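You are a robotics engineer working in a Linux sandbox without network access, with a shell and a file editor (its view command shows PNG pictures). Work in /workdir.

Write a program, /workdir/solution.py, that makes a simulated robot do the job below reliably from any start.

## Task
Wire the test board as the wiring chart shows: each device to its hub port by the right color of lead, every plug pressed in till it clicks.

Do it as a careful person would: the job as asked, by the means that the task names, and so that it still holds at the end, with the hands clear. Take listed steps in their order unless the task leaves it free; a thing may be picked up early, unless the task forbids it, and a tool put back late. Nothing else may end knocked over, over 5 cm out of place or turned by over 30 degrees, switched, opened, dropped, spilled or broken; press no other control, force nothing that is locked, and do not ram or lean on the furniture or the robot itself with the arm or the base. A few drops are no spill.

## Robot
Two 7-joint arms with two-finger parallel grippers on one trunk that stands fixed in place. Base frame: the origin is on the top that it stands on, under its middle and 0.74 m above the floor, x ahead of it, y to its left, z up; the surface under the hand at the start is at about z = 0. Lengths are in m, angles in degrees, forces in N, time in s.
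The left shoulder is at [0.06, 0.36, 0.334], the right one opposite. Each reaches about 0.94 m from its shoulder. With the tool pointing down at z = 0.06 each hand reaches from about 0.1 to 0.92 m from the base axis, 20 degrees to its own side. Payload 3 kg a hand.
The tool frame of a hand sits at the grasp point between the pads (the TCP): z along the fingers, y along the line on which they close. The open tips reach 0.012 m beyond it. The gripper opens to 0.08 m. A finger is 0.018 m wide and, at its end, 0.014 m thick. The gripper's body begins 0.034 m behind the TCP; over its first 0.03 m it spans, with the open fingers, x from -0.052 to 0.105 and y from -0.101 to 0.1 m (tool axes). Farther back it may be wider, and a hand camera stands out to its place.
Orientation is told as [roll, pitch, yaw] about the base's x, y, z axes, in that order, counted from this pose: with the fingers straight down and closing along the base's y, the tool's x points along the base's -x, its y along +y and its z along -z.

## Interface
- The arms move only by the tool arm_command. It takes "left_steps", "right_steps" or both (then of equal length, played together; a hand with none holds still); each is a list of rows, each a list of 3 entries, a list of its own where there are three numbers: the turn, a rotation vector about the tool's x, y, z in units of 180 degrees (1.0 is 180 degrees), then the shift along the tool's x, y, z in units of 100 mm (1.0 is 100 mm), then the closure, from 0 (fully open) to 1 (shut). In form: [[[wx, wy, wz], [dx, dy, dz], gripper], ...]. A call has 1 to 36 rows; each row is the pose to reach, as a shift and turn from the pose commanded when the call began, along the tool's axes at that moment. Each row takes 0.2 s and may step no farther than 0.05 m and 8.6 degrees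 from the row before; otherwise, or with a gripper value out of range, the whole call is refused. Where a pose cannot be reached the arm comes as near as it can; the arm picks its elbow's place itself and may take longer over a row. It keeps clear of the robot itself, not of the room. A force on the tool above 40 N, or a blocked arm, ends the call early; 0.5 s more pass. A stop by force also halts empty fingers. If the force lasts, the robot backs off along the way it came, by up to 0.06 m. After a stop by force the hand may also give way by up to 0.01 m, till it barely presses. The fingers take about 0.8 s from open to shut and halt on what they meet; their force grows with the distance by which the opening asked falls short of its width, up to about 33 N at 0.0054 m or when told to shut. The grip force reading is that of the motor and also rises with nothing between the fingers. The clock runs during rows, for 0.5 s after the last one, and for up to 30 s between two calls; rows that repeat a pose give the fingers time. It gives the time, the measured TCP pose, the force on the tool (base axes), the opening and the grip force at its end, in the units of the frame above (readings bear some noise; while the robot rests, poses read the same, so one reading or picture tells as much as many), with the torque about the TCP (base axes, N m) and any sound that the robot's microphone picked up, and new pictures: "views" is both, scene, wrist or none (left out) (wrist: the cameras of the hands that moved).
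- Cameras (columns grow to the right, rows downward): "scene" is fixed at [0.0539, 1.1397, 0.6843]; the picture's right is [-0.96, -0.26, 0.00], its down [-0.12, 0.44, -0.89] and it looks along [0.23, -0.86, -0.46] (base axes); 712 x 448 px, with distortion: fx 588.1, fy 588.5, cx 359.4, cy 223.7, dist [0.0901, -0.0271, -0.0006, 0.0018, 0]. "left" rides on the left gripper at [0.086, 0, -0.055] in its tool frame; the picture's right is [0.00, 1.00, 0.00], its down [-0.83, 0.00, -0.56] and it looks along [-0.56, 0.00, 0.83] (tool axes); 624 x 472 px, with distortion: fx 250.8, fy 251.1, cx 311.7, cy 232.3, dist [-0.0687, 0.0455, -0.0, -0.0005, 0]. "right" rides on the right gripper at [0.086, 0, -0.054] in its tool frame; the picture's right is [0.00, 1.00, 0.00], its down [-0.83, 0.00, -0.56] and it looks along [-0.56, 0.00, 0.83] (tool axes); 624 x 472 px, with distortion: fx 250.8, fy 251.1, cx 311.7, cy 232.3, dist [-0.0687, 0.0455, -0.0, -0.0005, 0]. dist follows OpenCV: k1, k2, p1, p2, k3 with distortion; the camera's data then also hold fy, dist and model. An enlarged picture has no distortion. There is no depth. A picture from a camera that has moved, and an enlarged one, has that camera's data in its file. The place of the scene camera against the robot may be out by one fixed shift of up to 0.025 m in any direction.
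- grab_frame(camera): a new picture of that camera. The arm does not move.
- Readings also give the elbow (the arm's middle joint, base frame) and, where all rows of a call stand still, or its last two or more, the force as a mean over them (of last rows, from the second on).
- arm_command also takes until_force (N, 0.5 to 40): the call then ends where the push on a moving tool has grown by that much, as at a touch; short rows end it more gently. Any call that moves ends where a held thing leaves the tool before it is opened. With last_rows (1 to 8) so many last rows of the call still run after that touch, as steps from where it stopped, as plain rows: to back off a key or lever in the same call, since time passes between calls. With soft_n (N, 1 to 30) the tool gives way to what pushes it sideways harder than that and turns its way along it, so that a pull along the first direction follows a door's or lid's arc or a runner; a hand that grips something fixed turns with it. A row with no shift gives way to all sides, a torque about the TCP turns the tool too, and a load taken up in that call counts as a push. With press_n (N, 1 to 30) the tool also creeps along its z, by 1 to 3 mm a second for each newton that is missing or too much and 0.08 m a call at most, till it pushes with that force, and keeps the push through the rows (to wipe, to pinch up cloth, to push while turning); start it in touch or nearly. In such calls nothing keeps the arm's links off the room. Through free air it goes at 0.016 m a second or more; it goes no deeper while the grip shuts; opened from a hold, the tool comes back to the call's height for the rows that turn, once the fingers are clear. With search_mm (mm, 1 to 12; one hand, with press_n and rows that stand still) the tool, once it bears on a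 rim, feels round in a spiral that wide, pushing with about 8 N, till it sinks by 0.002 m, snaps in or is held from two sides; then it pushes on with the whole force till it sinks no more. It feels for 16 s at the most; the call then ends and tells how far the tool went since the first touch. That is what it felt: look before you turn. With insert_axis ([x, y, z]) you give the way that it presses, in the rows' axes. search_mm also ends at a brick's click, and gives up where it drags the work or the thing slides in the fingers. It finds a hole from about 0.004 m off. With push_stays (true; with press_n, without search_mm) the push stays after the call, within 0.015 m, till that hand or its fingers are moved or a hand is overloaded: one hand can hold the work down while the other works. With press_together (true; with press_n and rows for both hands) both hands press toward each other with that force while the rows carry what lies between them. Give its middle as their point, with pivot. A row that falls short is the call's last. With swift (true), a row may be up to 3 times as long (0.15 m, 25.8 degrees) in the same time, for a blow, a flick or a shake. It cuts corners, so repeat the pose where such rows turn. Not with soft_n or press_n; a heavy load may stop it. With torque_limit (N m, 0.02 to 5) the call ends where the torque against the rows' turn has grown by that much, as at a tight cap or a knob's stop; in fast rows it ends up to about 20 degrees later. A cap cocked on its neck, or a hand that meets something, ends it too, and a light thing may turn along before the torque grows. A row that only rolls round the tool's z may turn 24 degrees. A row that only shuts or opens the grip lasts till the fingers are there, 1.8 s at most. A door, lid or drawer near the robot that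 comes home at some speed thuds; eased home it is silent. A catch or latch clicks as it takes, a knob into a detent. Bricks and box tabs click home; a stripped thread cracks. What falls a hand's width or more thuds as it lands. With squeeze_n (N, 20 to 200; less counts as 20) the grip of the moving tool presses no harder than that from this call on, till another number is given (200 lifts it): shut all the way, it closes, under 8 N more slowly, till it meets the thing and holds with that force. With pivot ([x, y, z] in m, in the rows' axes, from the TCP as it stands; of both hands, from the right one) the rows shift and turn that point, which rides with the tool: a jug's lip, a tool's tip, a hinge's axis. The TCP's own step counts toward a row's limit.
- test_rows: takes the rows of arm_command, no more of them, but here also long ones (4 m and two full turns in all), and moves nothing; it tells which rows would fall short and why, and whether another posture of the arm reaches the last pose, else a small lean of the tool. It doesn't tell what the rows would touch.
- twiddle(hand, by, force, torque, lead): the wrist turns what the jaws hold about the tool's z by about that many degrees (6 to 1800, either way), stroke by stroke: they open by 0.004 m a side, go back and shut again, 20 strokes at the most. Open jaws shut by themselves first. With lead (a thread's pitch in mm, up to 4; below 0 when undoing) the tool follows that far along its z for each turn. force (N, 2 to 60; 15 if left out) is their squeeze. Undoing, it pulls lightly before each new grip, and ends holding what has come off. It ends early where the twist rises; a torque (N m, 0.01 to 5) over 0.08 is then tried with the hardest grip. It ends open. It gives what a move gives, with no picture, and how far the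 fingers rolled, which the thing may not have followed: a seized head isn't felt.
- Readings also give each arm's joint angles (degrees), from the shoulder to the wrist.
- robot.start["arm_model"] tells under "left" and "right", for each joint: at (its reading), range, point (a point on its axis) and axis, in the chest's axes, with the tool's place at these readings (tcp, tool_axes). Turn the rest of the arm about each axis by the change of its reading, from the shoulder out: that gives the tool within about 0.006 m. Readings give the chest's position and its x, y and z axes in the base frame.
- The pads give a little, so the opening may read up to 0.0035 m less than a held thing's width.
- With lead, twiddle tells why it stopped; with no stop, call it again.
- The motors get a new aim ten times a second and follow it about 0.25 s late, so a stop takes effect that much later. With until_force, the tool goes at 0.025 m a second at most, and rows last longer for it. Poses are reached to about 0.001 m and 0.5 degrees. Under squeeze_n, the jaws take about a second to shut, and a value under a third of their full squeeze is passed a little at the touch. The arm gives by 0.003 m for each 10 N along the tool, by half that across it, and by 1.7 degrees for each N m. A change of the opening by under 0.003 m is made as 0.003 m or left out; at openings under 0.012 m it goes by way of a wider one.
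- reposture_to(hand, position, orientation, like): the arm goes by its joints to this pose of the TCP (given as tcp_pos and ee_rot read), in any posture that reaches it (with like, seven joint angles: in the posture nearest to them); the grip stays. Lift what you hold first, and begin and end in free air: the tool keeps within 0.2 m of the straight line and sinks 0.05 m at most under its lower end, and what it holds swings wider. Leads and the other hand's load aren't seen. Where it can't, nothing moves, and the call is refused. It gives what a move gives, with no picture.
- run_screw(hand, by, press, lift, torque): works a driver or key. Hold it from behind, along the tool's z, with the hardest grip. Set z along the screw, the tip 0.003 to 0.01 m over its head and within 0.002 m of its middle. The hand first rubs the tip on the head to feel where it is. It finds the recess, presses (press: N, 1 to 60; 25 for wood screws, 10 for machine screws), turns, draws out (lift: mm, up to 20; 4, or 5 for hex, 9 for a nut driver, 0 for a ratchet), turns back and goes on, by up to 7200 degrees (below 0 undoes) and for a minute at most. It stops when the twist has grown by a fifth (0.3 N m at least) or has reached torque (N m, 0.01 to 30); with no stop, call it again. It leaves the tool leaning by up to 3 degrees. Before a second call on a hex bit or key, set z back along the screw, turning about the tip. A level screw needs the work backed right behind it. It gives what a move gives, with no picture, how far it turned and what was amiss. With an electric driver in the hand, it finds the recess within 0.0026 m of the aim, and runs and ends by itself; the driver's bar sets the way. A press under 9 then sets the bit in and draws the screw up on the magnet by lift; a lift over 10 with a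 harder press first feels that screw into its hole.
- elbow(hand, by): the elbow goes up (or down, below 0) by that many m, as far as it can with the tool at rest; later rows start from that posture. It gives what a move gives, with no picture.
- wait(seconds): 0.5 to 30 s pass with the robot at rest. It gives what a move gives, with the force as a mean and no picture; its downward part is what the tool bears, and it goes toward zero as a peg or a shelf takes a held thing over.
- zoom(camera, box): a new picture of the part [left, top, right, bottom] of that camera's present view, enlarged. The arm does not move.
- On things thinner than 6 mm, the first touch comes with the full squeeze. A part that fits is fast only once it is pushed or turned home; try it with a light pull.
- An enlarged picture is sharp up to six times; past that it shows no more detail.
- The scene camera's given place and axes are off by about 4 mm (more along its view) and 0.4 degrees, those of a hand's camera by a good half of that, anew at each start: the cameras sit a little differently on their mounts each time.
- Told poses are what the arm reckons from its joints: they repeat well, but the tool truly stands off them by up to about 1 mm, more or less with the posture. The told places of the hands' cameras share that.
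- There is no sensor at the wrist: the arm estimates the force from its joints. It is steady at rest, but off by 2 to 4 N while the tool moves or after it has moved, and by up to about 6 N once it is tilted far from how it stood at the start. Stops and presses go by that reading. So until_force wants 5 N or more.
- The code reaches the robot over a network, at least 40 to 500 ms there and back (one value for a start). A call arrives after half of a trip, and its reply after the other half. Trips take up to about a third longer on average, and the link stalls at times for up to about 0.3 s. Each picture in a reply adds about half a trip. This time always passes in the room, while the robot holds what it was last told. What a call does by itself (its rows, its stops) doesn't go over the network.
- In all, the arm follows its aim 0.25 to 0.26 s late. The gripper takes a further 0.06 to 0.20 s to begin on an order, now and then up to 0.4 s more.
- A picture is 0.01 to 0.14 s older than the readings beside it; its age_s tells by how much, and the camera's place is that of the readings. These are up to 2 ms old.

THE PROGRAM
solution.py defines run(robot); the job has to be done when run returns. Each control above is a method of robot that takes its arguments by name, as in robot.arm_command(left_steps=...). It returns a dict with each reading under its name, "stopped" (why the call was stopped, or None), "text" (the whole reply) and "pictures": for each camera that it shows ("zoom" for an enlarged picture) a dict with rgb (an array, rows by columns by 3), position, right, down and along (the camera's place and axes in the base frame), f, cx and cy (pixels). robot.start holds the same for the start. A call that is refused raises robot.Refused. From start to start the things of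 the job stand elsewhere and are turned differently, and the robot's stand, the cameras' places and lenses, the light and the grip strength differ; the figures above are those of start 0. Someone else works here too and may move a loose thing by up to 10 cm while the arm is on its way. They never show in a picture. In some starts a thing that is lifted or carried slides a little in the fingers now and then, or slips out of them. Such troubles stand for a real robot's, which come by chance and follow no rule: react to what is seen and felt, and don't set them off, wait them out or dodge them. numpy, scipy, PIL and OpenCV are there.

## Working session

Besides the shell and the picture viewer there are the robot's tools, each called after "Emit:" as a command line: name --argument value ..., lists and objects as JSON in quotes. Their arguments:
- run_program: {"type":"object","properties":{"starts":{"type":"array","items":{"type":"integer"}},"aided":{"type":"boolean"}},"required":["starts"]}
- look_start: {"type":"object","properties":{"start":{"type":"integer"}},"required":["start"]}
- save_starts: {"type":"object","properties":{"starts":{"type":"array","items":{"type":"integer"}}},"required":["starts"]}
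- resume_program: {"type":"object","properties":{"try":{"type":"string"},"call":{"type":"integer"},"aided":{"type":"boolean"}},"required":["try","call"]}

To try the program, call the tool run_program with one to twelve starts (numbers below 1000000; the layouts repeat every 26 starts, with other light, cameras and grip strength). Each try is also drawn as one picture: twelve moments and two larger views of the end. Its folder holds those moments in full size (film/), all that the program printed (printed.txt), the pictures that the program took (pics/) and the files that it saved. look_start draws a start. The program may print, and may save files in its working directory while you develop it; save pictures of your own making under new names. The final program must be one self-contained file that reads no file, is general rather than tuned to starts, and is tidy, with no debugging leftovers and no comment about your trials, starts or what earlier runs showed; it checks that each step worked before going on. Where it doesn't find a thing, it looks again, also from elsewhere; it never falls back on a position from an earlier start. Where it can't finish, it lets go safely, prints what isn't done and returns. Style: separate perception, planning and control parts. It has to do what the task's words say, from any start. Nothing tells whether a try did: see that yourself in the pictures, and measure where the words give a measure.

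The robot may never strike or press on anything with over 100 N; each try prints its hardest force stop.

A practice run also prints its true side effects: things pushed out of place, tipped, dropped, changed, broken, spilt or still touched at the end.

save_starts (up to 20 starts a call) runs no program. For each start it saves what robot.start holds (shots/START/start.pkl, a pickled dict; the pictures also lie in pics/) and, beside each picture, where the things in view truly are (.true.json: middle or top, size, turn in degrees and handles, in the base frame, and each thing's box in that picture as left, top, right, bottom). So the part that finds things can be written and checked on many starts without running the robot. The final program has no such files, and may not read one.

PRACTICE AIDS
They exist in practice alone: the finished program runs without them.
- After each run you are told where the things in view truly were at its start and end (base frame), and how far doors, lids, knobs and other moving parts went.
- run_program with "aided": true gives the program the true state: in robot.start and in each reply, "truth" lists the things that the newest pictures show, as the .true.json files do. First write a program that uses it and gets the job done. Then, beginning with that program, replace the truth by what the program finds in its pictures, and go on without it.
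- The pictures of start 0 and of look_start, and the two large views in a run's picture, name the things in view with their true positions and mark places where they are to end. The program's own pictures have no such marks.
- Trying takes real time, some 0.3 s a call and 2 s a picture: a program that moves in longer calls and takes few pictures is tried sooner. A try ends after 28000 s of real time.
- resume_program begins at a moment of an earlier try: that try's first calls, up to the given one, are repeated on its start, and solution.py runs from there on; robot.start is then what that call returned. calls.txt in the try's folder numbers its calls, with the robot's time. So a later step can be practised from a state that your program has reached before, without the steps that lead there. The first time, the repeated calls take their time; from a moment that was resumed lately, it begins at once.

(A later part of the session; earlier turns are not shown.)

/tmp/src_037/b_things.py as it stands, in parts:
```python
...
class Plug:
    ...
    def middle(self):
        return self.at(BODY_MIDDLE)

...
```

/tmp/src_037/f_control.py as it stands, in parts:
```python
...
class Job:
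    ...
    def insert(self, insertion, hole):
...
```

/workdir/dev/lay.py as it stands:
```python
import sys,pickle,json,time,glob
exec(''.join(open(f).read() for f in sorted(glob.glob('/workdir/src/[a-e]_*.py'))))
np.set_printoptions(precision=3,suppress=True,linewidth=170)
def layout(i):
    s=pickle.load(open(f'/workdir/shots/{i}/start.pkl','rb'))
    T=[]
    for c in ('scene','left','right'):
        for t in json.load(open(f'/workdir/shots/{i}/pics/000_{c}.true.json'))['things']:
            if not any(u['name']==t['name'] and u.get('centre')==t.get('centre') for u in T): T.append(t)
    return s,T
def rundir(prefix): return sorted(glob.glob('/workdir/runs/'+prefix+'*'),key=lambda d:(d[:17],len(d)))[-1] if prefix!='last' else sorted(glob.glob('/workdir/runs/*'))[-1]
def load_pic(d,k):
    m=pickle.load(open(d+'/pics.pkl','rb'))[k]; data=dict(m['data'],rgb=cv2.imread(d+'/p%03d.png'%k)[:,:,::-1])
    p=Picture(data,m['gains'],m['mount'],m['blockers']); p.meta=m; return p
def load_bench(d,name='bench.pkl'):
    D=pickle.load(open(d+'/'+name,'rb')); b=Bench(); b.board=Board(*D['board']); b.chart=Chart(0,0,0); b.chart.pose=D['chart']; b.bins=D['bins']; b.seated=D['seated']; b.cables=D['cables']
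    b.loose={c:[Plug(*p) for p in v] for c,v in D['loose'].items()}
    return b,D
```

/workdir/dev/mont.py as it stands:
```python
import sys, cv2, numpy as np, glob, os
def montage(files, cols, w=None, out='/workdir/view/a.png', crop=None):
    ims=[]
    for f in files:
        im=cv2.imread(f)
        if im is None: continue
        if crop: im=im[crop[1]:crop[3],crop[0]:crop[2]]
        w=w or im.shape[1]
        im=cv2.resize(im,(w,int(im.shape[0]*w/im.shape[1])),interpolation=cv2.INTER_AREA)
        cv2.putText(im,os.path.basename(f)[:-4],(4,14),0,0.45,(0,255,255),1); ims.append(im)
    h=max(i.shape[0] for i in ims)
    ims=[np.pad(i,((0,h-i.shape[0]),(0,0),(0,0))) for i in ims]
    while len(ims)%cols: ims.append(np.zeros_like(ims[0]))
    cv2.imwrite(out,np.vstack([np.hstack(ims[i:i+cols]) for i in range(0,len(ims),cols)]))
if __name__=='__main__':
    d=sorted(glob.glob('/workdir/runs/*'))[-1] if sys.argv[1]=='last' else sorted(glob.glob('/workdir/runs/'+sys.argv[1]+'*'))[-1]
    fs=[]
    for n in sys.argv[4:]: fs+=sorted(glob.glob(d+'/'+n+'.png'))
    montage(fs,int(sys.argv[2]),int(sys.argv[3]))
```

```bash
cd /workdir && sed -n 494,542p runs/037_start115/log.txt | cut -c1-260
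```

```text
    fetch ['11.1 yellow left [ 0.27 -0.34] False', '13.2 yellow left [ 0.268 -0.359] True']
458 t828 rep r [0.3625, -0.4196, 0.427] [-12, -46, 1, 145, -1, 81, -55] F [-0.2, -1.0, -0.1] gap 0.0238   
459 t829 rep r [0.2726, -0.5882, 0.5703] [-45, -40, -1, 120, -1, 100, -44] F [0.5, 1.1, -0.3] gap 0.0238   
460 t832 rep l [0.3432, 0.2764, 0.4725] [9, -46, 9, 138, -4, 90, -14] F [1.5, 0.2, 0.3] gap 0.0356   
461 t834 rep l [0.3292, -0.0914, 0.2842] [36, -2, 25, 130, -9, 50, -6] F [1.2, -0.3, 0.0] gap 0.0356   
462 t836 rep l [0.2726, -0.3182, 0.1327] [46, 42, 29, 96, -24, 38, -11] F [0.2, 0.4, 0.0] gap 0.0356   
    pic 79 left call 464
465 t839 arm l [0.2706, -0.3309, 0.0593] [50, 52, 26, 91, -26, 33, -11] F [0.2, 0.0, -0.3] gap 0.0356   
    pic 80 left call 467
    near yellow m0.84 tip [ 272.2 -329.5    5.8] axis [ 0.127  0.984 -0.127] 
468 t842 arm l [0.2711, -0.3359, 0.0347] [51, 55, 25, 89, -27, 32, -11] F [-0.4, -0.9, 0.0] gap 0.0356   
469 t843 arm l [0.2712, -0.3386, 0.0149] [52, 58, 24, 86, -28, 32, -11] F [1.1, -1.4, -1.1] gap 0.0356 {'until_force': 9}  
470 t845 arm l [0.2712, -0.3386, 0.0149] [52, 58, 24, 86, -28, 32, -11] F [1.1, -1.2, -1.1] gap 0.0136   
471 t846 arm l [0.2721, -0.3367, 0.0264] [52, 56, 24, 88, -27, 32, -11] F [1.0, -1.3, -3.1] gap 0.0136   
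472 t847 arm l [0.273, -0.3258, 0.0837] [48, 48, 27, 93, -25, 35, -12] F [-0.3, -0.7, -0.9] gap 0.0136   
    pic 81 left call 474
    held left yellow m0.78 tip [10.7  0.5  5. ] axis [ 0.988  0.    -0.155] 
STEP call 474 t848 yellow {'left': (array([10.7,  0.5,  5. ]), array([ 0.99,  0.  , -0.16]))} {5: 'green', 9: 'green', 4: 'purple', 10: 'purple', 1: 'red', 6: 'red', 0: 'blue', 8: 'blue'}
475 t853 arm r [0.2731, -0.5879, 0.57] [-45, -40, -1, 120, -1, 100, -44] F [0.0, 0.7, -1.0] gap 0.0736   
476 t855 rep l [0.3492, -0.326, 0.2747] [46, 36, 27, 82, -15, 56, -22] F [-0.3, 0.2, -0.5] gap 0.0136   heard: pop, thud
477 t856 rep l [0.3101, -0.3262, 0.3876] [49, 29, 27, 75, -10, 69, -22] F [1.1, 1.3, 0.1] gap 0.0136   
478 t857 rep l [0.2732, -0.3264, 0.4103] [50, 26, 29, 77, -8, 70, -20] F [1.2, 1.7, -2.1] gap 0.0136   
479 t858 rep l [0.3151, -0.1659, 0.6143] [49, 10, 18, 66, -3, 101, 5] F [0.6, -0.6, -0.9] gap 0.0136   
480 t860 rep l [0.3618, 0.0184, 0.7332] [40, 5, 10, 48, -2, 127, 29] F [0.7, -0.5, 0.3] gap 0.0136   
481 t861 rep l [0.3686, 0.0415, 0.7422] [39, 5, 9, 45, -1, 130, 31] F [-0.9, -0.8, -0.3] gap 0.0136   
482 t863 rep r [0.4726, -0.153, 0.5092] [5, 1, 4, 97, 39, 117, -100] F [0.3, 0.0, -1.5] gap 0.0736   
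483 t865 rep r [0.464, 0.0165, 0.4852] [23, 28, 3, 70, 53, 131, -121] F [-0.5, -1.1, -2.1] gap 0.0736   
484 t866 rep l [0.3683, 0.0413, 0.7422] [39, 5, 9, 45, -1, 130, 31] F [-0.1, 0.0, -0.3] gap 0.0136   
    pic 82 right call 487
    hanging yellow m0.93 tip [  7.4 -17.1 -23. ] axis [ 1.    -0.006  0.   ] 
    pic 83 right call 489
    hanging yellow m0.95 tip [  7.5   4.9 -25.5] axis [0.999 0.052 0.   ] 
    pic 84 right call 491
    hanging yellow m0.95 tip [  7.5   5.2 -25.5] axis [0.998 0.055 0.   ] 
492 t890 arm r [0.4492, 0.0226, 0.4134] [20, 34, 6, 81, 61, 133, -125] F [-0.1, -0.6, -2.1] gap 0.0736   
493 t892 arm r [0.4491, 0.0227, 0.4133] [20, 34, 6, 81, 61, 133, -125] F [0.4, -0.7, -2.4] gap 0.0136   
494 t894 rep l [0.3207, 0.054, 0.6617] [46, -18, 2, 88, 0, 110, 34] F [0.3, 1.1, 0.2] gap 0.0136   
495 t896 rep l [0.3, 0.0602, 0.5611] [51, -29, 0, 114, 0, 95, 37] F [0.8, -0.4, 0.8] gap 0.0136   
496 t897 rep l [0.2996, 0.0599, 0.4604] [50, -32, 1, 131, 0, 81, 36] F [0.7, 0.3, 1.0] gap 0.0136   
497 t898 rep l [0.3003, 0.0597, 0.3402] [49, -29, 2, 147, 1, 62, 35] F [1.0, -0.2, 0.6] gap 0.0136   
498 t899 rep l [0.2997, 0.0604, 0.2798] [49, -25, 3, 153, 1, 52, 35] F [0.7, -0.6, 1.3] gap 0.0136   
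499 t901 arm l [0.2997, 0.0598, 0.2799] [49, -25, 3, 153, 1, 52, 35] F [0.2, -0.4, 1.2] gap 0.0742   
500 t902 arm l [0.2515, 0.0728, 0.3303] [52, -37, 4, 154, 3, 63, 39] F [1.7, -0.8, 0.1] gap 0.0742   
501 t905 rep l [0.3006, 0.0234, 0.2507] [54, -16, 1, 150, 0, 47, -36] F [1.0, 0.6, 0.9] gap 0.0742   
    pic 85 left call 503
    shares 1 {5: [0.3], 9: [1.0], 4: [1.0], 10: [0.0], 1: [1.0], 6: [1.0], 0: [0.99], 8: [1.0]}
STEP call 503 t906 yellow {'right': (array([11.,  0.,  2.]), array([1., 0., 0.]))} {9: 'green', 4: 'purple', 1: 'red', 6: 'red', 0: 'blue', 8: 'blue'}
504 t909 arm l [0.3005, 0.0235, 0.2506] [54, -16, 1, 150, 0, 47, -36] F [1.0, 1.0, 0.8] gap 0.0362   
505 t911 rep l [0.2899, 0.2354, 0.3701] [28, -57, 0, 159, 0, 78, -27] F [0.6, 0.2, -1.0] gap 0.0362   
```

View /workdir/runs/037_start115/film.png

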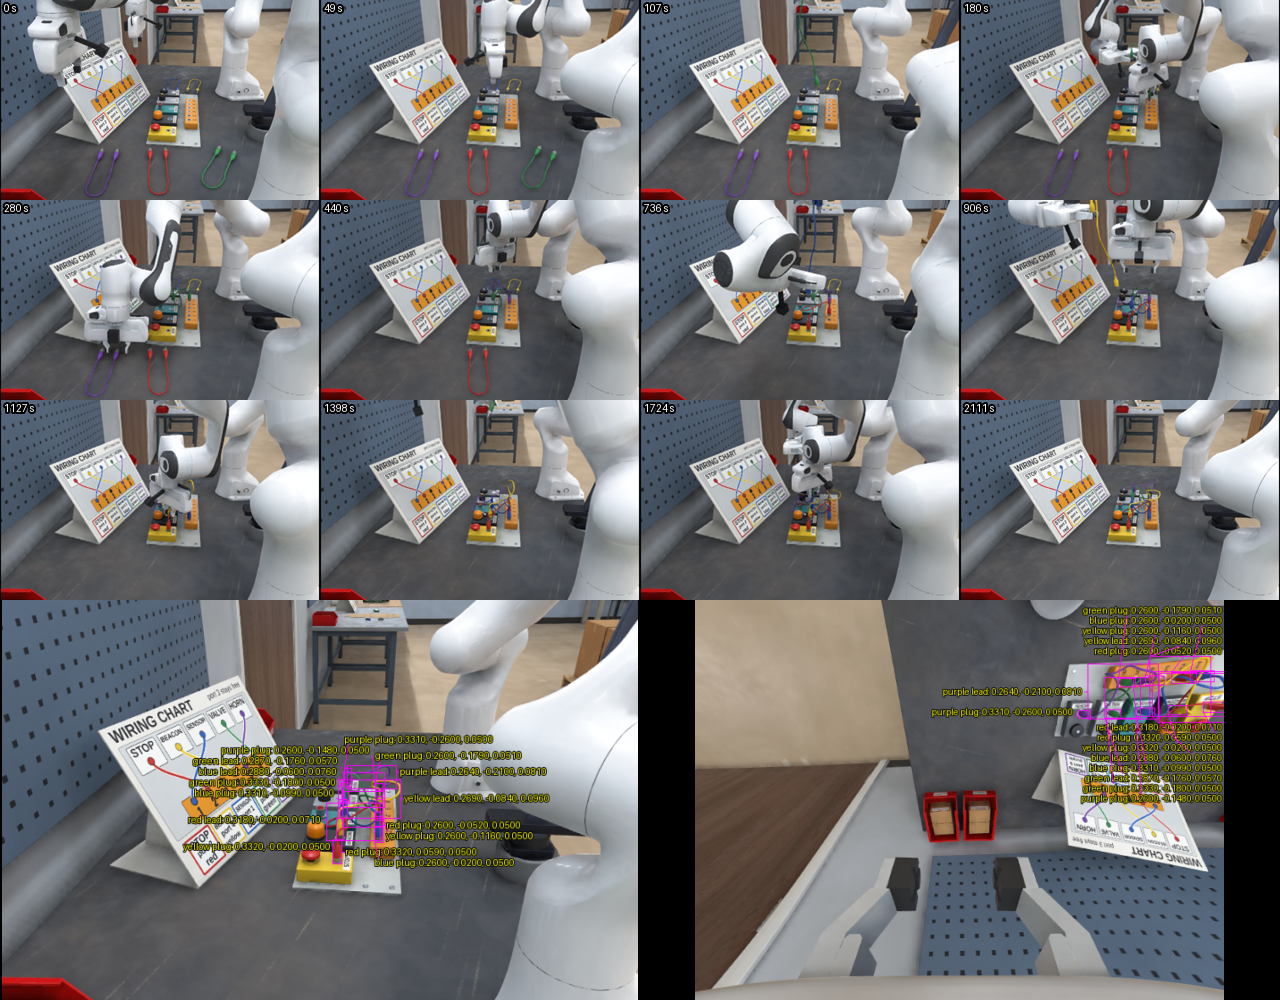

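```bash
cd /workdir && python3 -c "
import sys; sys.path.insert(0,'/workdir/dev')
from mont import montage
d='runs/037_start115/'
montage([d+'p%03d.png'%k for k in (79,80,81,85)],2,624)"
```

```text
(no output)
```

View /workdir/view/a.png

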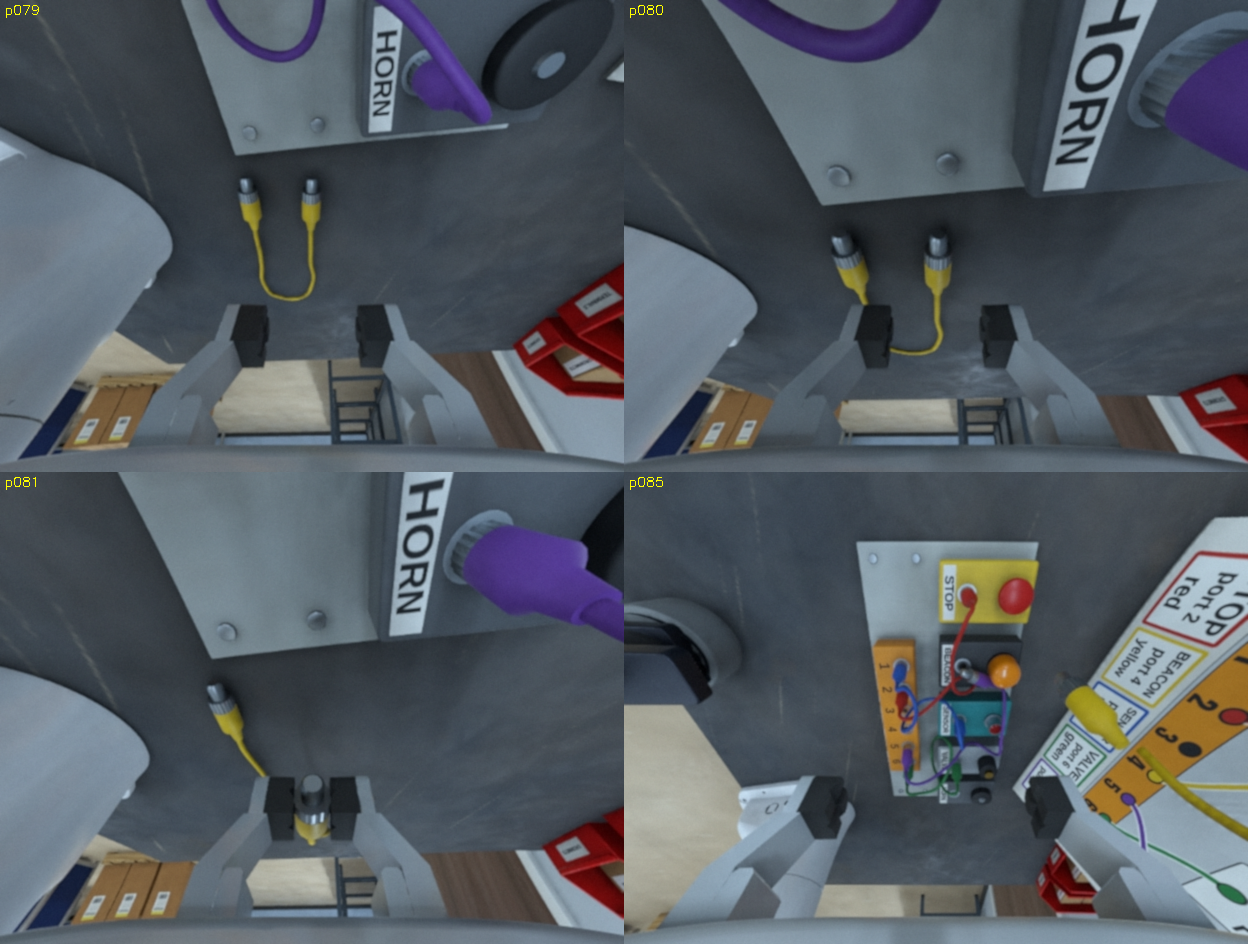

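```bash
cd /workdir && grep -n "STEP\|fetch\|SETBACK\|pic \|near\|held\|heard" runs/037_start122/log.txt | awk -F: '$1>360 && $1<800' | grep -v "hanging\|heard: snap" | cut -c1-250 | head -120
```

```text
361:    pic 63 right call 345
364:    pic 64 right call 349
365:    near red m0.86 tip [361.7 134.7   7.6] axis [ 0.018 -0.998 -0.056] 
372:    SETBACK the right hand took hold of more than the red plug
374:STEP call 356 t688 red {} {5: 'green', 9: 'green', 4: 'purple', 10: 'purple', 0: 'blue', 8: 'blue'}
376:    pic 65 right call 359
381:    pic 66 left call 365
382:    fetch ['12.0 red left [0.373 0.145] False', '12.1 yellow left [ 0.309 -0.396] True', '12.7 red right [0.356 0.148] False', '13.1 yellow left [ 0.316 -0.379] False']
384:    pic 67 left call 368
386:    pic 68 left call 371
387:    near red m0.90 tip [367.6 136.5   6.4] axis [-0.513 -0.856 -0.069] 
390:    SETBACK the left hand fell short of its aim: stopped in row 5 (left hand): the force on the tool changed by as much as was asked; the commanded pose now lies on the row's line, as far along as the tool got
392:STEP call 374 t720 red {} {5: 'green', 9: 'green', 4: 'purple', 10: 'purple', 0: 'blue', 8: 'blue'}
396:    pic 69 right call 379
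399:    pic 70 left call 383
400:    fetch ['12.3 yellow left [ 0.308 -0.394] True', '12.7 red right [0.355 0.148] False', '13.2 yellow left [ 0.268 -0.357] False', '13.3 red left [0.356 0.147] False']
404:    pic 71 left call 388
406:    pic 72 left call 391
407:    near yellow m0.88 tip [ 320.  -366.6    7.2] axis [ 0.369  0.926 -0.073] 
413:    pic 73 left call 398
414:    held left yellow m0.80 tip [31.1 -0.2  1.7] axis [ 0.988 -0.006 -0.157] 
415:STEP call 398 t761 yellow {'left': (array([31.1, -0.2,  1.7]), array([ 0.99, -0.01, -0.16]))} {5: 'green', 9: 'green', 4: 'purple', 10: 'purple', 0: 'blue', 8: 'blue'}
425:    pic 74 right call 410
427:    pic 75 right call 412
429:    pic 76 right call 414
440:STEP call 423 t817 yellow {'right': (array([11.,  0.,  2.]), array([ 1.,  0., -0.]))} {5: 'green', 9: 'green', 4: 'purple', 10: 'purple', 0: 'blue', 8: 'blue'}
449:    pic 77 left call 433
450:    pic 78 right call 435
451:    held right yellow m0.82 tip [11.7  1.1  3.2] axis [ 1.    -0.002  0.022] 
457:    pic 79 right call 442
458:    pic 80 left call 444
459:    held left yellow m0.82 tip [-1.   0.6 36. ] axis [-0.076  0.006  0.997] 
460:STEP call 444 t851 yellow {'left': (array([-1. ,  0.6, 36. ]), array([-0.08,  0.01,  1.  ]))} {5: 'green', 9: 'green', 4: 'purple', 10: 'purple', 0: 'blue', 8: 'blue'}
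467:    pic 81 right call 453
469:    pic 82 right call 455
471:    pic 83 right call 457
480:    pic 84 left call 466
481:    held left yellow m0.94 tip [-1.8 -0.4 34.8] axis [-0.075  0.01   0.997] 
494:STEP call 473 t924 yellow {'right': (array([11.,  0.,  2.]), array([ 1.,  0., -0.]))} {5: 'green', 9: 'green', 4: 'purple', 10: 'purple', 0: 'blue', 8: 'blue', 3: 'yellow'}
503:    pic 85 left call 483
504:    pic 86 right call 485
505:    held right yellow m0.81 tip [12.2  1.1  2.4] axis [ 0.999 -0.015  0.029] 
511:    pic 87 right call 492
512:    pic 88 left call 494
513:    held left yellow m0.85 tip [ 0.   1.1 36.2] axis [-0.07  -0.002  0.998] 
514:STEP call 494 t957 yellow {'left': (array([ 0. ,  1.1, 36.2]), array([-0.07, -0.  ,  1.  ]))} {5: 'green', 9: 'green', 4: 'purple', 10: 'purple', 0: 'blue', 8: 'blue', 3: 'yellow'}
521:    pic 89 left call 502
522:    held left yellow m0.81 tip [-1.   0.4 34.7] axis [-0.069  0.001  0.998] 
540:STEP call 513 t1001 yellow {} {5: 'green', 9: 'green', 4: 'purple', 10: 'purple', 0: 'blue', 8: 'blue', 3: 'yellow', 7: 'yellow'}
541:    fetch ['10.7 red right [0.355 0.148] False', '11.3 red left [0.356 0.147] False', '12.2 red right [0.373 0.145] False', '13.8 red left [0.373 0.145] False']
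547:    pic 90 right call 520
549:    pic 91 right call 523
550:    near red m0.88 tip [353.4 136.6   7. ] axis [-0.252 -0.964 -0.082] 
558:    SETBACK the right hand took hold of more than the red plug
560:STEP call 531 t1038 red {} {5: 'green', 9: 'green', 4: 'purple', 10: 'purple', 0: 'blue', 8: 'blue', 3: 'yellow', 7: 'yellow'}
562:    pic 92 right call 534
567:    pic 93 left call 540
568:    fetch ['13.2 red right [0.371 0.146] False', '13.4 red left [0.351 0.153] False', '14.1 red right [0.349 0.152] False', '16.5 red left [0.387 0.16 ] True']
575:    pic 94 right call 548
577:    pic 95 right call 551
578:    near red m0.88 tip [362.6 139.8   6.8] axis [-0.756 -0.65  -0.069] 
581:    SETBACK the right hand fell short of its aim: stopped in row 5 (right hand): the force on the tool changed by as much as was asked; the commanded pose now lies on the row's line, as far along as the tool got
583:STEP call 554 t1079 red {} {5: 'green', 9: 'green', 4: 'purple', 10: 'purple', 0: 'blue', 8: 'blue', 3: 'yellow', 7: 'yellow'}
586:    pic 96 right call 558
589:    pic 97 left call 562
590:    fetch ['12.2 red right [0.35  0.153] False', '13.5 red left [0.351 0.153] False', '16.6 red left [0.386 0.159] True', '17.1 red left [0.371 0.145] False']
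596:    pic 98 right call 569
598:    pic 99 right call 572
599:    near red m0.88 tip [344.3 142.4   9. ] axis [-0.549 -0.833 -0.068] 
602:    SETBACK the right hand fell short of its aim: stopped in row 5 (right hand): the force on the tool changed by as much as was asked; the commanded pose now lies on the row's line, as far along as the tool got
604:STEP call 575 t1115 red {} {5: 'green', 9: 'green', 4: 'purple', 10: 'purple', 0: 'blue', 8: 'blue', 3: 'yellow', 7: 'yellow'}
607:    pic 100 right call 579
612:    pic 101 left call 585
613:    fetch ['13.2 red left [0.351 0.152] False', '16.1 red right [0.35  0.152] False', '16.5 red left [0.386 0.159] True', '17.0 red left [0.371 0.145] False']
617:    pic 102 left call 590
619:    pic 103 left call 593
620:    near red m0.91 tip [345.1 143.3   7.9] axis [-0.549 -0.835 -0.045] 
627:    SETBACK the left hand took hold of more than the red plug
629:STEP call 600 t1161 red {} {5: 'green', 9: 'green', 4: 'purple', 10: 'purple', 0: 'blue', 8: 'blue', 3: 'yellow', 7: 'yellow'}
634:    pic 104 right call 606
639:    pic 105 left call 612
640:    fetch ['13.3 red right [0.347 0.157] False', '14.4 red left [0.366 0.147] False', '17.6 red right [0.366 0.147] False', '17.8 red right [0.383 0.157] True']
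647:    pic 106 right call 620
649:    pic 107 right call 623
650:    near red m0.87 tip [340.8 148.1   7.5] axis [-0.607 -0.792 -0.065] 
656:    pic 108 right call 630
657:    held right red m0.75 tip [14.1  0.4 10.3] axis [ 0.99  -0.003 -0.14 ] 
658:STEP call 630 t1209 red {'right': (array([14.1,  0.4, 10.3]), array([ 0.99, -0.  , -0.14]))} {5: 'green', 9: 'green', 4: 'purple', 10: 'purple', 0: 'blue', 8: 'blue', 3: 'yellow', 7: 'yellow'}
660:632 t1216 rep r [0.3526, 0.1813, 0.2516] [60, 17, 4, 107, -10, 58, 31] F [-0.3, 0.9, -0.2] gap 0.0  stopped (right hand): the held thing left the tool; the comm heard: thud stopped (right hand): the held thing left the tool; the commanded pose is
661:    SETBACK the red plug slipped out of the right hand
664:STEP call 634 t1219 red {} {5: 'green', 9: 'green', 4: 'purple', 10: 'purple', 0: 'blue', 8: 'blue', 3: 'yellow', 7: 'yellow'}
666:    pic 109 right call 637
671:    pic 110 left call 643
672:    fetch ['11.9 red left [0.363 0.143] False', '14.2 red right [0.362 0.144] False', '15.0 red right [0.351 0.184] True', '15.7 red right [0.344 0.165] False']
675:    pic 111 left call 647
677:    pic 112 left call 650
678:    near red m0.91 tip [356.1 134.    8.2] axis [-0.553 -0.832 -0.041] 
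684:    pic 113 left call 657
685:    held left red m0.75 tip [10.8  0.2  9.2] axis [ 0.999  0.012 -0.038] 
686:STEP call 657 t1256 red {'left': (array([10.8,  0.2,  9.2]), array([ 1.  ,  0.01, -0.04]))} {5: 'green', 9: 'green', 4: 'purple', 10: 'purple', 0: 'blue', 8: 'blue', 3: 'yellow', 7: 'yellow'}
693:    pic 114 right call 665
694:    pic 115 left call 667
695:    held left red m0.59 tip [ 6.6 -0.3  7.8] axis [ 0.956 -0.001 -0.292] 
696:    SETBACK the red plug has slid in the left hand
698:STEP call 668 t1280 red {'left': (array([ 6.6, -0.3,  7.8]), array([ 0.96, -0.  , -0.29]))} {5: 'green', 9: 'green', 4: 'purple', 10: 'purple', 0: 'blue', 8: 'blue', 3: 'yellow', 7: 'yellow'}
705:    pic 116 right call 676
706:    pic 117 left call 678
707:    held left red m0.61 tip [ 6.8 -0.5  7.2] axis [ 0.949 -0.007 -0.314] 
713:    pic 118 left call 685
714:    pic 119 right call 687
715:    held right red m0.77 tip [-1.1  0.2 35.6] axis [-0.055  0.004  0.999] 
716:STEP call 687 t1311 red {'right': (array([-1.1,  0.2, 35.6]), array([-0.05,  0.  ,  1.  ]))} {5: 'green', 9: 'green', 4: 'purple', 10: 'purple', 0: 'blue', 8: 'blue', 3: 'yellow', 7: 'yellow'}
724:    pic 120 left call 697
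726:    pic 121 left call 699
728:    pic 122 left call 701
737:    pic 123 right call 710
738:    held right red m0.94 tip [-1.2  1.  35.4] axis [-0.052  0.003  0.999] 
749:STEP call 716 t1385 red {'left': (array([11.,  0.,  2.]), array([ 1., -0., -0.]))} {5: 'green', 9: 'green', 4: 'purple', 10: 'purple', 0: 'blue', 8: 'blue', 3: 'yellow', 7: 'yellow', 6: 'red'}
757:    pic 124 right call 725
758:    pic 125 left call 727
```

```bash
cd /workdir && sed -n 356,392p runs/037_start122/log.txt | cut -c1-220; python3 -c "
import sys; sys.path.insert(0,'/workdir/dev')
from mont import montage
d='runs/037_start122/'
montage([d+'p%03d.png'%k for k in (63,64,67,68,91,95,99,103,107)],3,500)"
```

```text
341 t656 arm r [0.328, -0.096, 0.1596] [35, -10, 11, 160, 1, 30, -91] F [-0.4, 0.0, -1.5] gap 0.024   
STEP call 341 t656 blue {} {5: 'green', 9: 'green', 4: 'purple', 10: 'purple', 0: 'blue', 8: 'blue'}
    fetch ['9.6 red right [0.36  0.145] False', '11.3 red right [0.375 0.144] False', '12.1 yellow left [ 0.308 -0.396] True', '12.4 red left [0.376 0.144] False']
342 t662 arm r [0.3281, -0.096, 0.1595] [35, -10, 11, 160, 1, 30, -91] F [-0.4, 0.0, -1.4] gap 0.041   
343 t665 rep r [0.3604, 0.1457, 0.1337] [59, 23, 0, 119, 0, 38, -11] F [-0.3, -0.1, -1.2] gap 0.041   
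    pic 63 right call 345
346 t669 arm r [0.3602, 0.1457, 0.1336] [59, 23, 0, 119, 0, 38, -11] F [-0.4, -0.6, -1.6] gap 0.048   
347 t670 arm r [0.3619, 0.1457, 0.0582] [60, 32, -1, 118, 1, 30, -4] F [-0.9, 0.0, -1.6] gap 0.048   
    pic 64 right call 349
    near red m0.86 tip [361.7 134.7   7.6] axis [ 0.018 -0.998 -0.056] 
350 t674 arm r [0.3607, 0.1457, 0.034] [60, 35, 0, 117, 1, 28, -4] F [-0.9, 1.1, -0.3] gap 0.048   
351 t675 arm r [0.3619, 0.1463, 0.0147] [60, 38, -1, 116, 0, 26, -4] F [-1.1, 0.7, -0.5] gap 0.048 {'until_force': 9}  
352 t682 arm r [0.3618, 0.1462, 0.0146] [60, 38, -1, 116, 0, 26, -4] F [-1.3, 0.7, -0.1] gap 0.0235   
353 t683 arm r [0.3617, 0.1453, 0.0264] [60, 36, -1, 117, 0, 27, -4] F [-1.0, 0.4, -2.0] gap 0.0235   
354 t684 arm r [0.3617, 0.1454, 0.0263] [60, 36, -1, 117, 0, 27, -4] F [-1.0, 0.4, -1.7] gap 0.0475   
355 t686 arm r [0.3613, 0.1454, 0.1465] [59, 22, 0, 119, -1, 40, -4] F [-1.3, 0.5, -0.7] gap 0.0475   
    SETBACK the right hand took hold of more than the red plug
356 t688 arm r [0.3614, 0.1454, 0.2165] [59, 15, 1, 117, -1, 48, -4] F [0.6, -1.2, -0.6] gap 0.0475   
STEP call 356 t688 red {} {5: 'green', 9: 'green', 4: 'purple', 10: 'purple', 0: 'blue', 8: 'blue'}
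357 t690 rep r [0.3299, -0.0201, 0.4198] [46, -16, 1, 122, 11, 85, 44] F [-1.1, -0.6, -1.8] gap 0.0475   
    pic 65 right call 359
360 t694 rep r [0.2995, -0.3222, 0.4997] [3, -53, 0, 137, 6, 100, 4] F [-1.5, 0.6, -1.1] gap 0.0475   
361 t697 rep r [0.2728, -0.5891, 0.5696] [-45, -40, -2, 120, -1, 100, -44] F [0.7, 0.2, -1.1] gap 0.0475   
362 t699 rep l [0.3048, 0.2683, 0.4863] [16, -50, -1, 138, 6, 97, 16] F [-1.2, 1.1, -2.4] gap 0.0365   
363 t701 rep l [0.3299, 0.0197, 0.4196] [44, -16, 2, 122, 11, 85, 44] F [-0.5, -0.7, -1.7] gap 0.0365   
    pic 66 left call 365
    fetch ['12.0 red left [0.373 0.145] False', '12.1 yellow left [ 0.309 -0.396] True', '12.7 red right [0.356 0.148] False', '13.1 yellow left [ 0.316 -0.379] False']
366 t710 rep l [0.388, 0.1368, 0.1371] [32, 0, 2, 151, 1, 37, 93] F [-0.2, -1.8, -1.9] gap 0.0365   
    pic 67 left call 368
369 t714 arm l [0.3796, 0.1414, 0.062] [32, 12, 2, 153, 0, 23, 94] F [-0.2, -0.2, -0.5] gap 0.0365   
    pic 68 left call 371
    near red m0.90 tip [367.6 136.5   6.4] axis [-0.513 -0.856 -0.069] 
372 t717 arm l [0.3764, 0.1441, 0.0379] [31, 16, 2, 152, 0, 20, 92] F [-0.4, -0.2, -1.7] gap 0.0365   
373 t718 arm l [0.3751, 0.1442, 0.0246] [32, 19, 2, 152, 0, 18, 94] F [-1.5, -0.9, -0.3] gap 0.0365 {'until_force': 9} stopped in row 5 (left hand): the force on the tool changed  stopped in row 5 (left hand): the force 
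    SETBACK the left hand fell short of its aim: stopped in row 5 (left hand): the force on the tool changed by as much as was asked; the commanded pose now lies on the row's line, as far along as the tool got
374 t720 arm l [0.383, 0.141, 0.0942] [32, 6, 2, 152, 0, 30, 93] F [0.1, -1.4, -2.8] gap 0.0365   
STEP call 374 t720 red {} {5: 'green', 9: 'green', 4: 'purple', 10: 'purple', 0: 'blue', 8: 'blue'}
```

View /workdir/view/a.png

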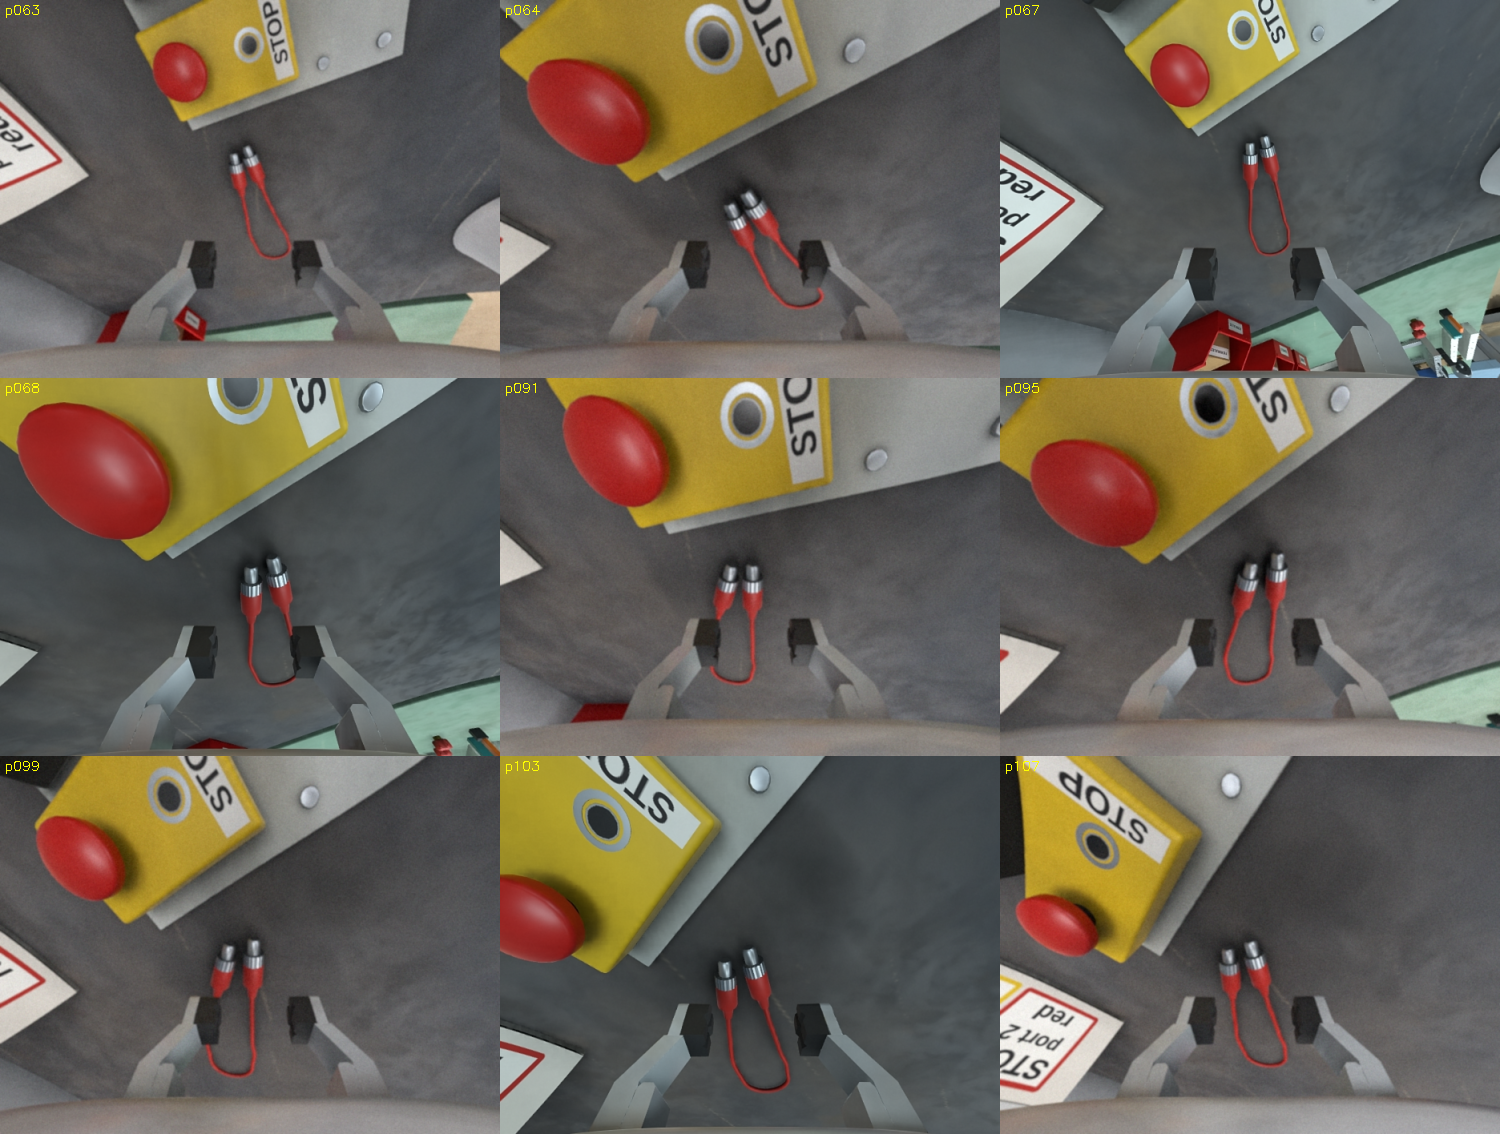

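```bash
cd /workdir && cat > /tmp/q1.py <<'EOF'
exec(open('/workdir/dev/lay.py').read())
d='/workdir/runs/037_start122'
for f in sorted(glob.glob(d+'/step*.pkl')):
    b,D=load_bench(d,f.split('/')[-1])
    print(f[-11:],D['wire'],[(p.middle[:2].round(3),round(float(np.degrees(np.arctan2(p.axis[1],p.axis[0]))))) for p in b.loose['red']])
EOF
python3 /tmp/q1.py | head -24; grep -n "fetch" runs/037_start122/log.txt | head -4 | cut -c1-250; grep -n "pic " runs/037_start122/log.txt | sed -n 9,32p | tr '\n' ' '
```

```text
step044.pkl None [(array([0.329, 0.171]), -97), (array([0.379, 0.164]), -98)]
step061.pkl green [(array([0.33 , 0.172]), -96), (array([0.38 , 0.165]), -95)]
step080.pkl green [(array([0.33 , 0.172]), -96), (array([0.38 , 0.165]), -95)]
step116.pkl green [(array([0.33 , 0.172]), -96), (array([0.38 , 0.165]), -95)]
step138.pkl green [(array([0.33 , 0.172]), -96), (array([0.38 , 0.165]), -95)]
step150.pkl green [(array([0.33 , 0.172]), -96), (array([0.38 , 0.165]), -95)]
step168.pkl purple [(array([0.381, 0.163]), -106), (array([0.362, 0.165]), -95)]
step187.pkl purple [(array([0.381, 0.163]), -106), (array([0.362, 0.165]), -95)]
step214.pkl purple [(array([0.381, 0.163]), -106), (array([0.362, 0.165]), -95)]
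step235.pkl purple [(array([0.381, 0.163]), -106), (array([0.362, 0.165]), -95)]
step248.pkl purple [(array([0.381, 0.163]), -106), (array([0.362, 0.165]), -95)]
step263.pkl blue [(array([0.381, 0.163]), -106), (array([0.362, 0.165]), -95)]
step282.pkl blue [(array([0.381, 0.163]), -106), (array([0.362, 0.165]), -95)]
step310.pkl blue [(array([0.381, 0.163]), -106), (array([0.362, 0.165]), -95)]
step329.pkl blue [(array([0.381, 0.163]), -106), (array([0.362, 0.165]), -95)]
step341.pkl blue [(array([0.381, 0.163]), -106), (array([0.362, 0.165]), -95)]
step356.pkl red []
step374.pkl red []
step398.pkl yellow [(array([0.361, 0.167]), -106), (array([0.382, 0.162]), -121)]
step423.pkl yellow [(array([0.361, 0.167]), -106), (array([0.382, 0.162]), -121)]
step444.pkl yellow [(array([0.361, 0.167]), -106), (array([0.382, 0.162]), -121)]
step473.pkl yellow [(array([0.361, 0.167]), -106), (array([0.382, 0.162]), -121)]
step494.pkl yellow [(array([0.361, 0.167]), -106), (array([0.382, 0.162]), -121)]
step513.pkl yellow [(array([0.361, 0.167]), -106), (array([0.382, 0.162]), -121)]
41:    fetch ['1.3 green right [0.165 0.142] False', '2.6 green right [0.121 0.165] False', '3.3 purple right [0.428 0.192] False', '3.3 purple right [0.477 0.196] False']
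154:    fetch ['1.5 purple right [0.428 0.192] False', '1.5 purple right [0.477 0.196] False', '4.8 red right [0.328 0.152] False', '5.9 red right [0.378 0.146] False']
259:    fetch ['6.6 blue left [ 0.419 -0.351] False', '6.7 blue right [ 0.419 -0.353] False', '6.7 blue right [ 0.465 -0.372] False', '9.3 red right [0.36  0.145] False']
358:    fetch ['9.6 red right [0.36  0.145] False', '11.3 red right [0.375 0.144] False', '12.1 yellow left [ 0.308 -0.396] True', '12.4 red left [0.376 0.144] False']
31:    pic 8 right call 35 34:    pic 9 right call 38 39:    pic 10 left call 44 47:    pic 11 right call 51 49:    pic 12 right call 54 56:    pic 13 right call 61 65:    pic 14 left call 69 66:    pic 15 right call 71 73:    pic 16 right call 78 74:    pic 17 left call 80 83:    pic 18 right call 89 85:    pic 19 right call 91 87:    pic 20 right call 93 89:    pic 21 right call 95 91:    pic 22 right call 97 93:    pic 23 right call 99 95:    pic 24 right call 101 104:    pic 25 left call 110 126:    pic 26 left call 127 127:    pic 27 right call 129 134:    pic 28 right call 136 135:    pic 29 left call 138 143:    pic 30 left call 145 161:    pic 31 right call 158 
```

```bash
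cd /workdir && sed -n 41,66p runs/037_start122/log.txt | cut -c1-200; python3 -c "
import sys; sys.path.insert(0,'/workdir/dev')
from mont import montage
d='runs/037_start122/'
montage([d+'p%03d.png'%k for k in (10,11,13,25,31,30)],3,500)"
```

```text
    fetch ['1.3 green right [0.165 0.142] False', '2.6 green right [0.121 0.165] False', '3.3 purple right [0.428 0.192] False', '3.3 purple right [0.477 0.196] False']
45 t80 rep l [0.2823, 0.5583, 0.5566] [-42, -42, 0, 123, 1, 100, -40] F [-0.1, -1.2, -1.5] gap 0.0355   
46 t82 rep l [0.2729, 0.5882, 0.5704] [-44, -40, -1, 120, -1, 100, -44] F [-1.1, 0.5, -1.8] gap 0.0355   
47 t84 rep r [0.3016, -0.2457, 0.4255] [13, -53, 13, 148, 1, 88, -5] F [-0.2, 2.1, 0.3] gap 0.0357   
48 t86 rep r [0.2189, 0.0275, 0.2295] [43, -14, 26, 149, 1, 46, 16] F [0.7, 1.9, -1.8] gap 0.0357   
49 t88 rep r [0.1644, 0.1417, 0.1336] [47, 15, 30, 135, -15, 33, 26] F [-0.3, 0.4, -1.5] gap 0.0357   
    pic 11 right call 51
52 t92 arm r [0.1657, 0.1426, 0.0581] [52, 26, 23, 133, -24, 25, 33] F [-0.6, -0.1, -0.3] gap 0.0357   
    pic 12 right call 54
    near green m0.88 tip [160.6 132.    7. ] axis [-0.456 -0.886 -0.081] 
55 t95 arm r [0.1656, 0.1412, 0.0336] [54, 30, 20, 132, -27, 22, 35] F [-0.1, -0.4, -0.3] gap 0.0357   
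56 t97 arm r [0.1646, 0.1423, 0.0141] [56, 33, 18, 131, -29, 20, 36] F [-0.3, 0.4, 0.2] gap 0.0357 {'until_force': 9}  
57 t98 arm r [0.1647, 0.1423, 0.0141] [56, 33, 18, 131, -29, 20, 36] F [-0.5, 0.5, 0.2] gap 0.0138   
58 t100 arm r [0.1653, 0.1423, 0.0258] [55, 31, 19, 131, -28, 21, 35] F [-0.1, 0.5, -1.1] gap 0.0138   
59 t101 arm r [0.1657, 0.1424, 0.0847] [50, 23, 26, 134, -21, 28, 30] F [-0.5, 1.0, 0.1] gap 0.0138   
    pic 13 right call 61
    held right green m0.72 tip [11.4  0.9  7. ] axis [0.998 0.007 0.061] 
STEP call 61 t102 green {'right': (array([11.4,  0.9,  7. ]), array([1.  , 0.01, 0.06]))} {}
62 t107 rep r [0.2439, 0.1431, 0.2861] [41, 1, 30, 124, -5, 55, 13] F [-0.9, 0.3, -1.5] gap 0.0138   
63 t108 rep r [0.188, 0.1426, 0.3974] [48, -8, 27, 117, 3, 70, 11] F [-0.7, 1.5, 0.1] gap 0.0138   
64 t109 rep r [0.1647, 0.1431, 0.4095] [48, -10, 28, 117, 5, 72, 11] F [0.0, 0.4, -0.4] gap 0.0138   
65 t112 rep r [0.3198, 0.0601, 0.4802] [57, -32, 1, 144, 11, 27, -16] F [-0.3, 0.3, -4.3] gap 0.0135   
66 t115 rep l [0.328, 0.2545, 0.5494] [-2, -47, 0, 132, 32, 101, 48] F [-1.1, 1.0, -1.2] gap 0.0355   
67 t116 rep l [0.3491, 0.1239, 0.5406] [15, -34, 0, 128, 45, 94, 80] F [-2.4, 0.1, -2.3] gap 0.0355   
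    pic 14 left call 69
    pic 15 right call 71
```

View /workdir/view/a.png

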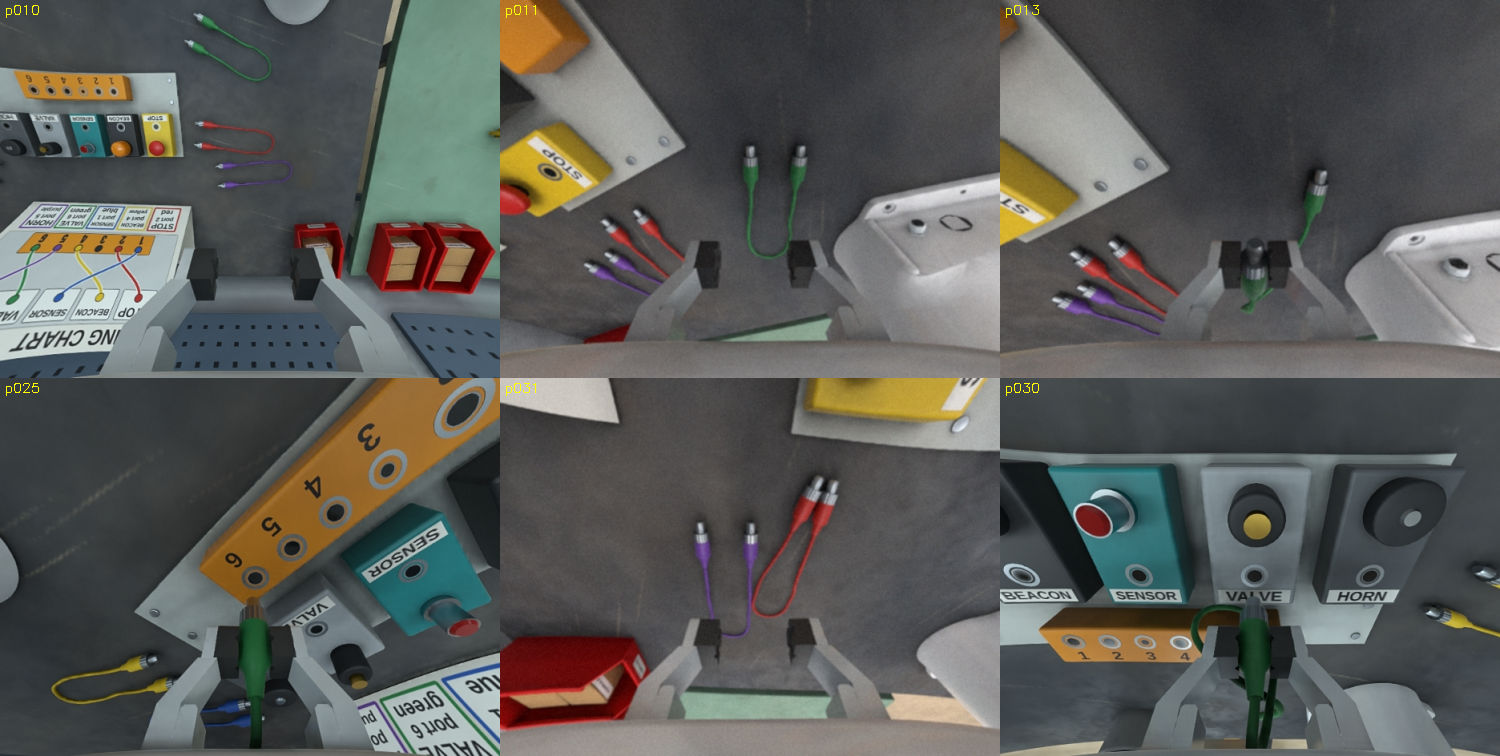

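```bash
cd /workdir && cat > /tmp/q2.py <<'EOF'
exec(open('/workdir/dev/lay.py').read())
import re
for d in sorted(glob.glob('/workdir/runs/034_*')+glob.glob('/workdir/runs/037_*')+glob.glob('/workdir/runs/032_*')):
    fs=sorted(glob.glob(d+'/step*.pkl'),key=lambda f:int(f.split('step')[-1][:-4]))
    if not fs: continue
    b0,_=load_bench(d,fs[0].split('/')[-1])
    out=[]; seen=set()
    for l in open(d+'/log.txt'):
        m=re.match(r'\s+near (\w+) m([\d.]+) tip \[(.*?)\] axis \[(.*?)\]',l)
        if m and m.group(1) not in seen:
            seen.add(m.group(1))
            tip=np.array(m.group(3).split(),float)/1000
            ds=[np.linalg.norm((p.tip-tip)[:2]) for p in b0.loose[m.group(1)]]
            if ds and min(ds)>0.008: out.append('%s %.0fmm (#%d)'%(m.group(1),1000*min(ds),len(seen)))
    print(d[-12:],out)
EOF
python3 /tmp/q2.py
```

```text
/032_start12 []
/032_start13 []
/032_start14 []
/032_start15 []
/032_start16 []
/032_start17 []
/032_start18 []
/032_start19 ['red 17mm (#5)']
/032_start20 []
/032_start21 []
/032_start23 []
/032_start24 []
034_start100 ['red 17mm (#4)']
034_start101 ['yellow 97mm (#5)']
034_start102 ['yellow 155mm (#5)']
034_start103 []
034_start104 ['red 14mm (#4)']
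034_start105 []
034_start106 []
034_start107 ['yellow 107mm (#5)']
034_start108 []
034_start109 ['red 57mm (#4)']
034_start110 []
034_start111 ['red 18mm (#5)']
037_start112 []
037_start113 []
037_start114 ['red 20mm (#4)']
037_start115 []
037_start116 []
037_start117 []
037_start118 []
037_start119 []
037_start120 []
037_start121 []
037_start122 ['red 12mm (#4)']
037_start123 []
```

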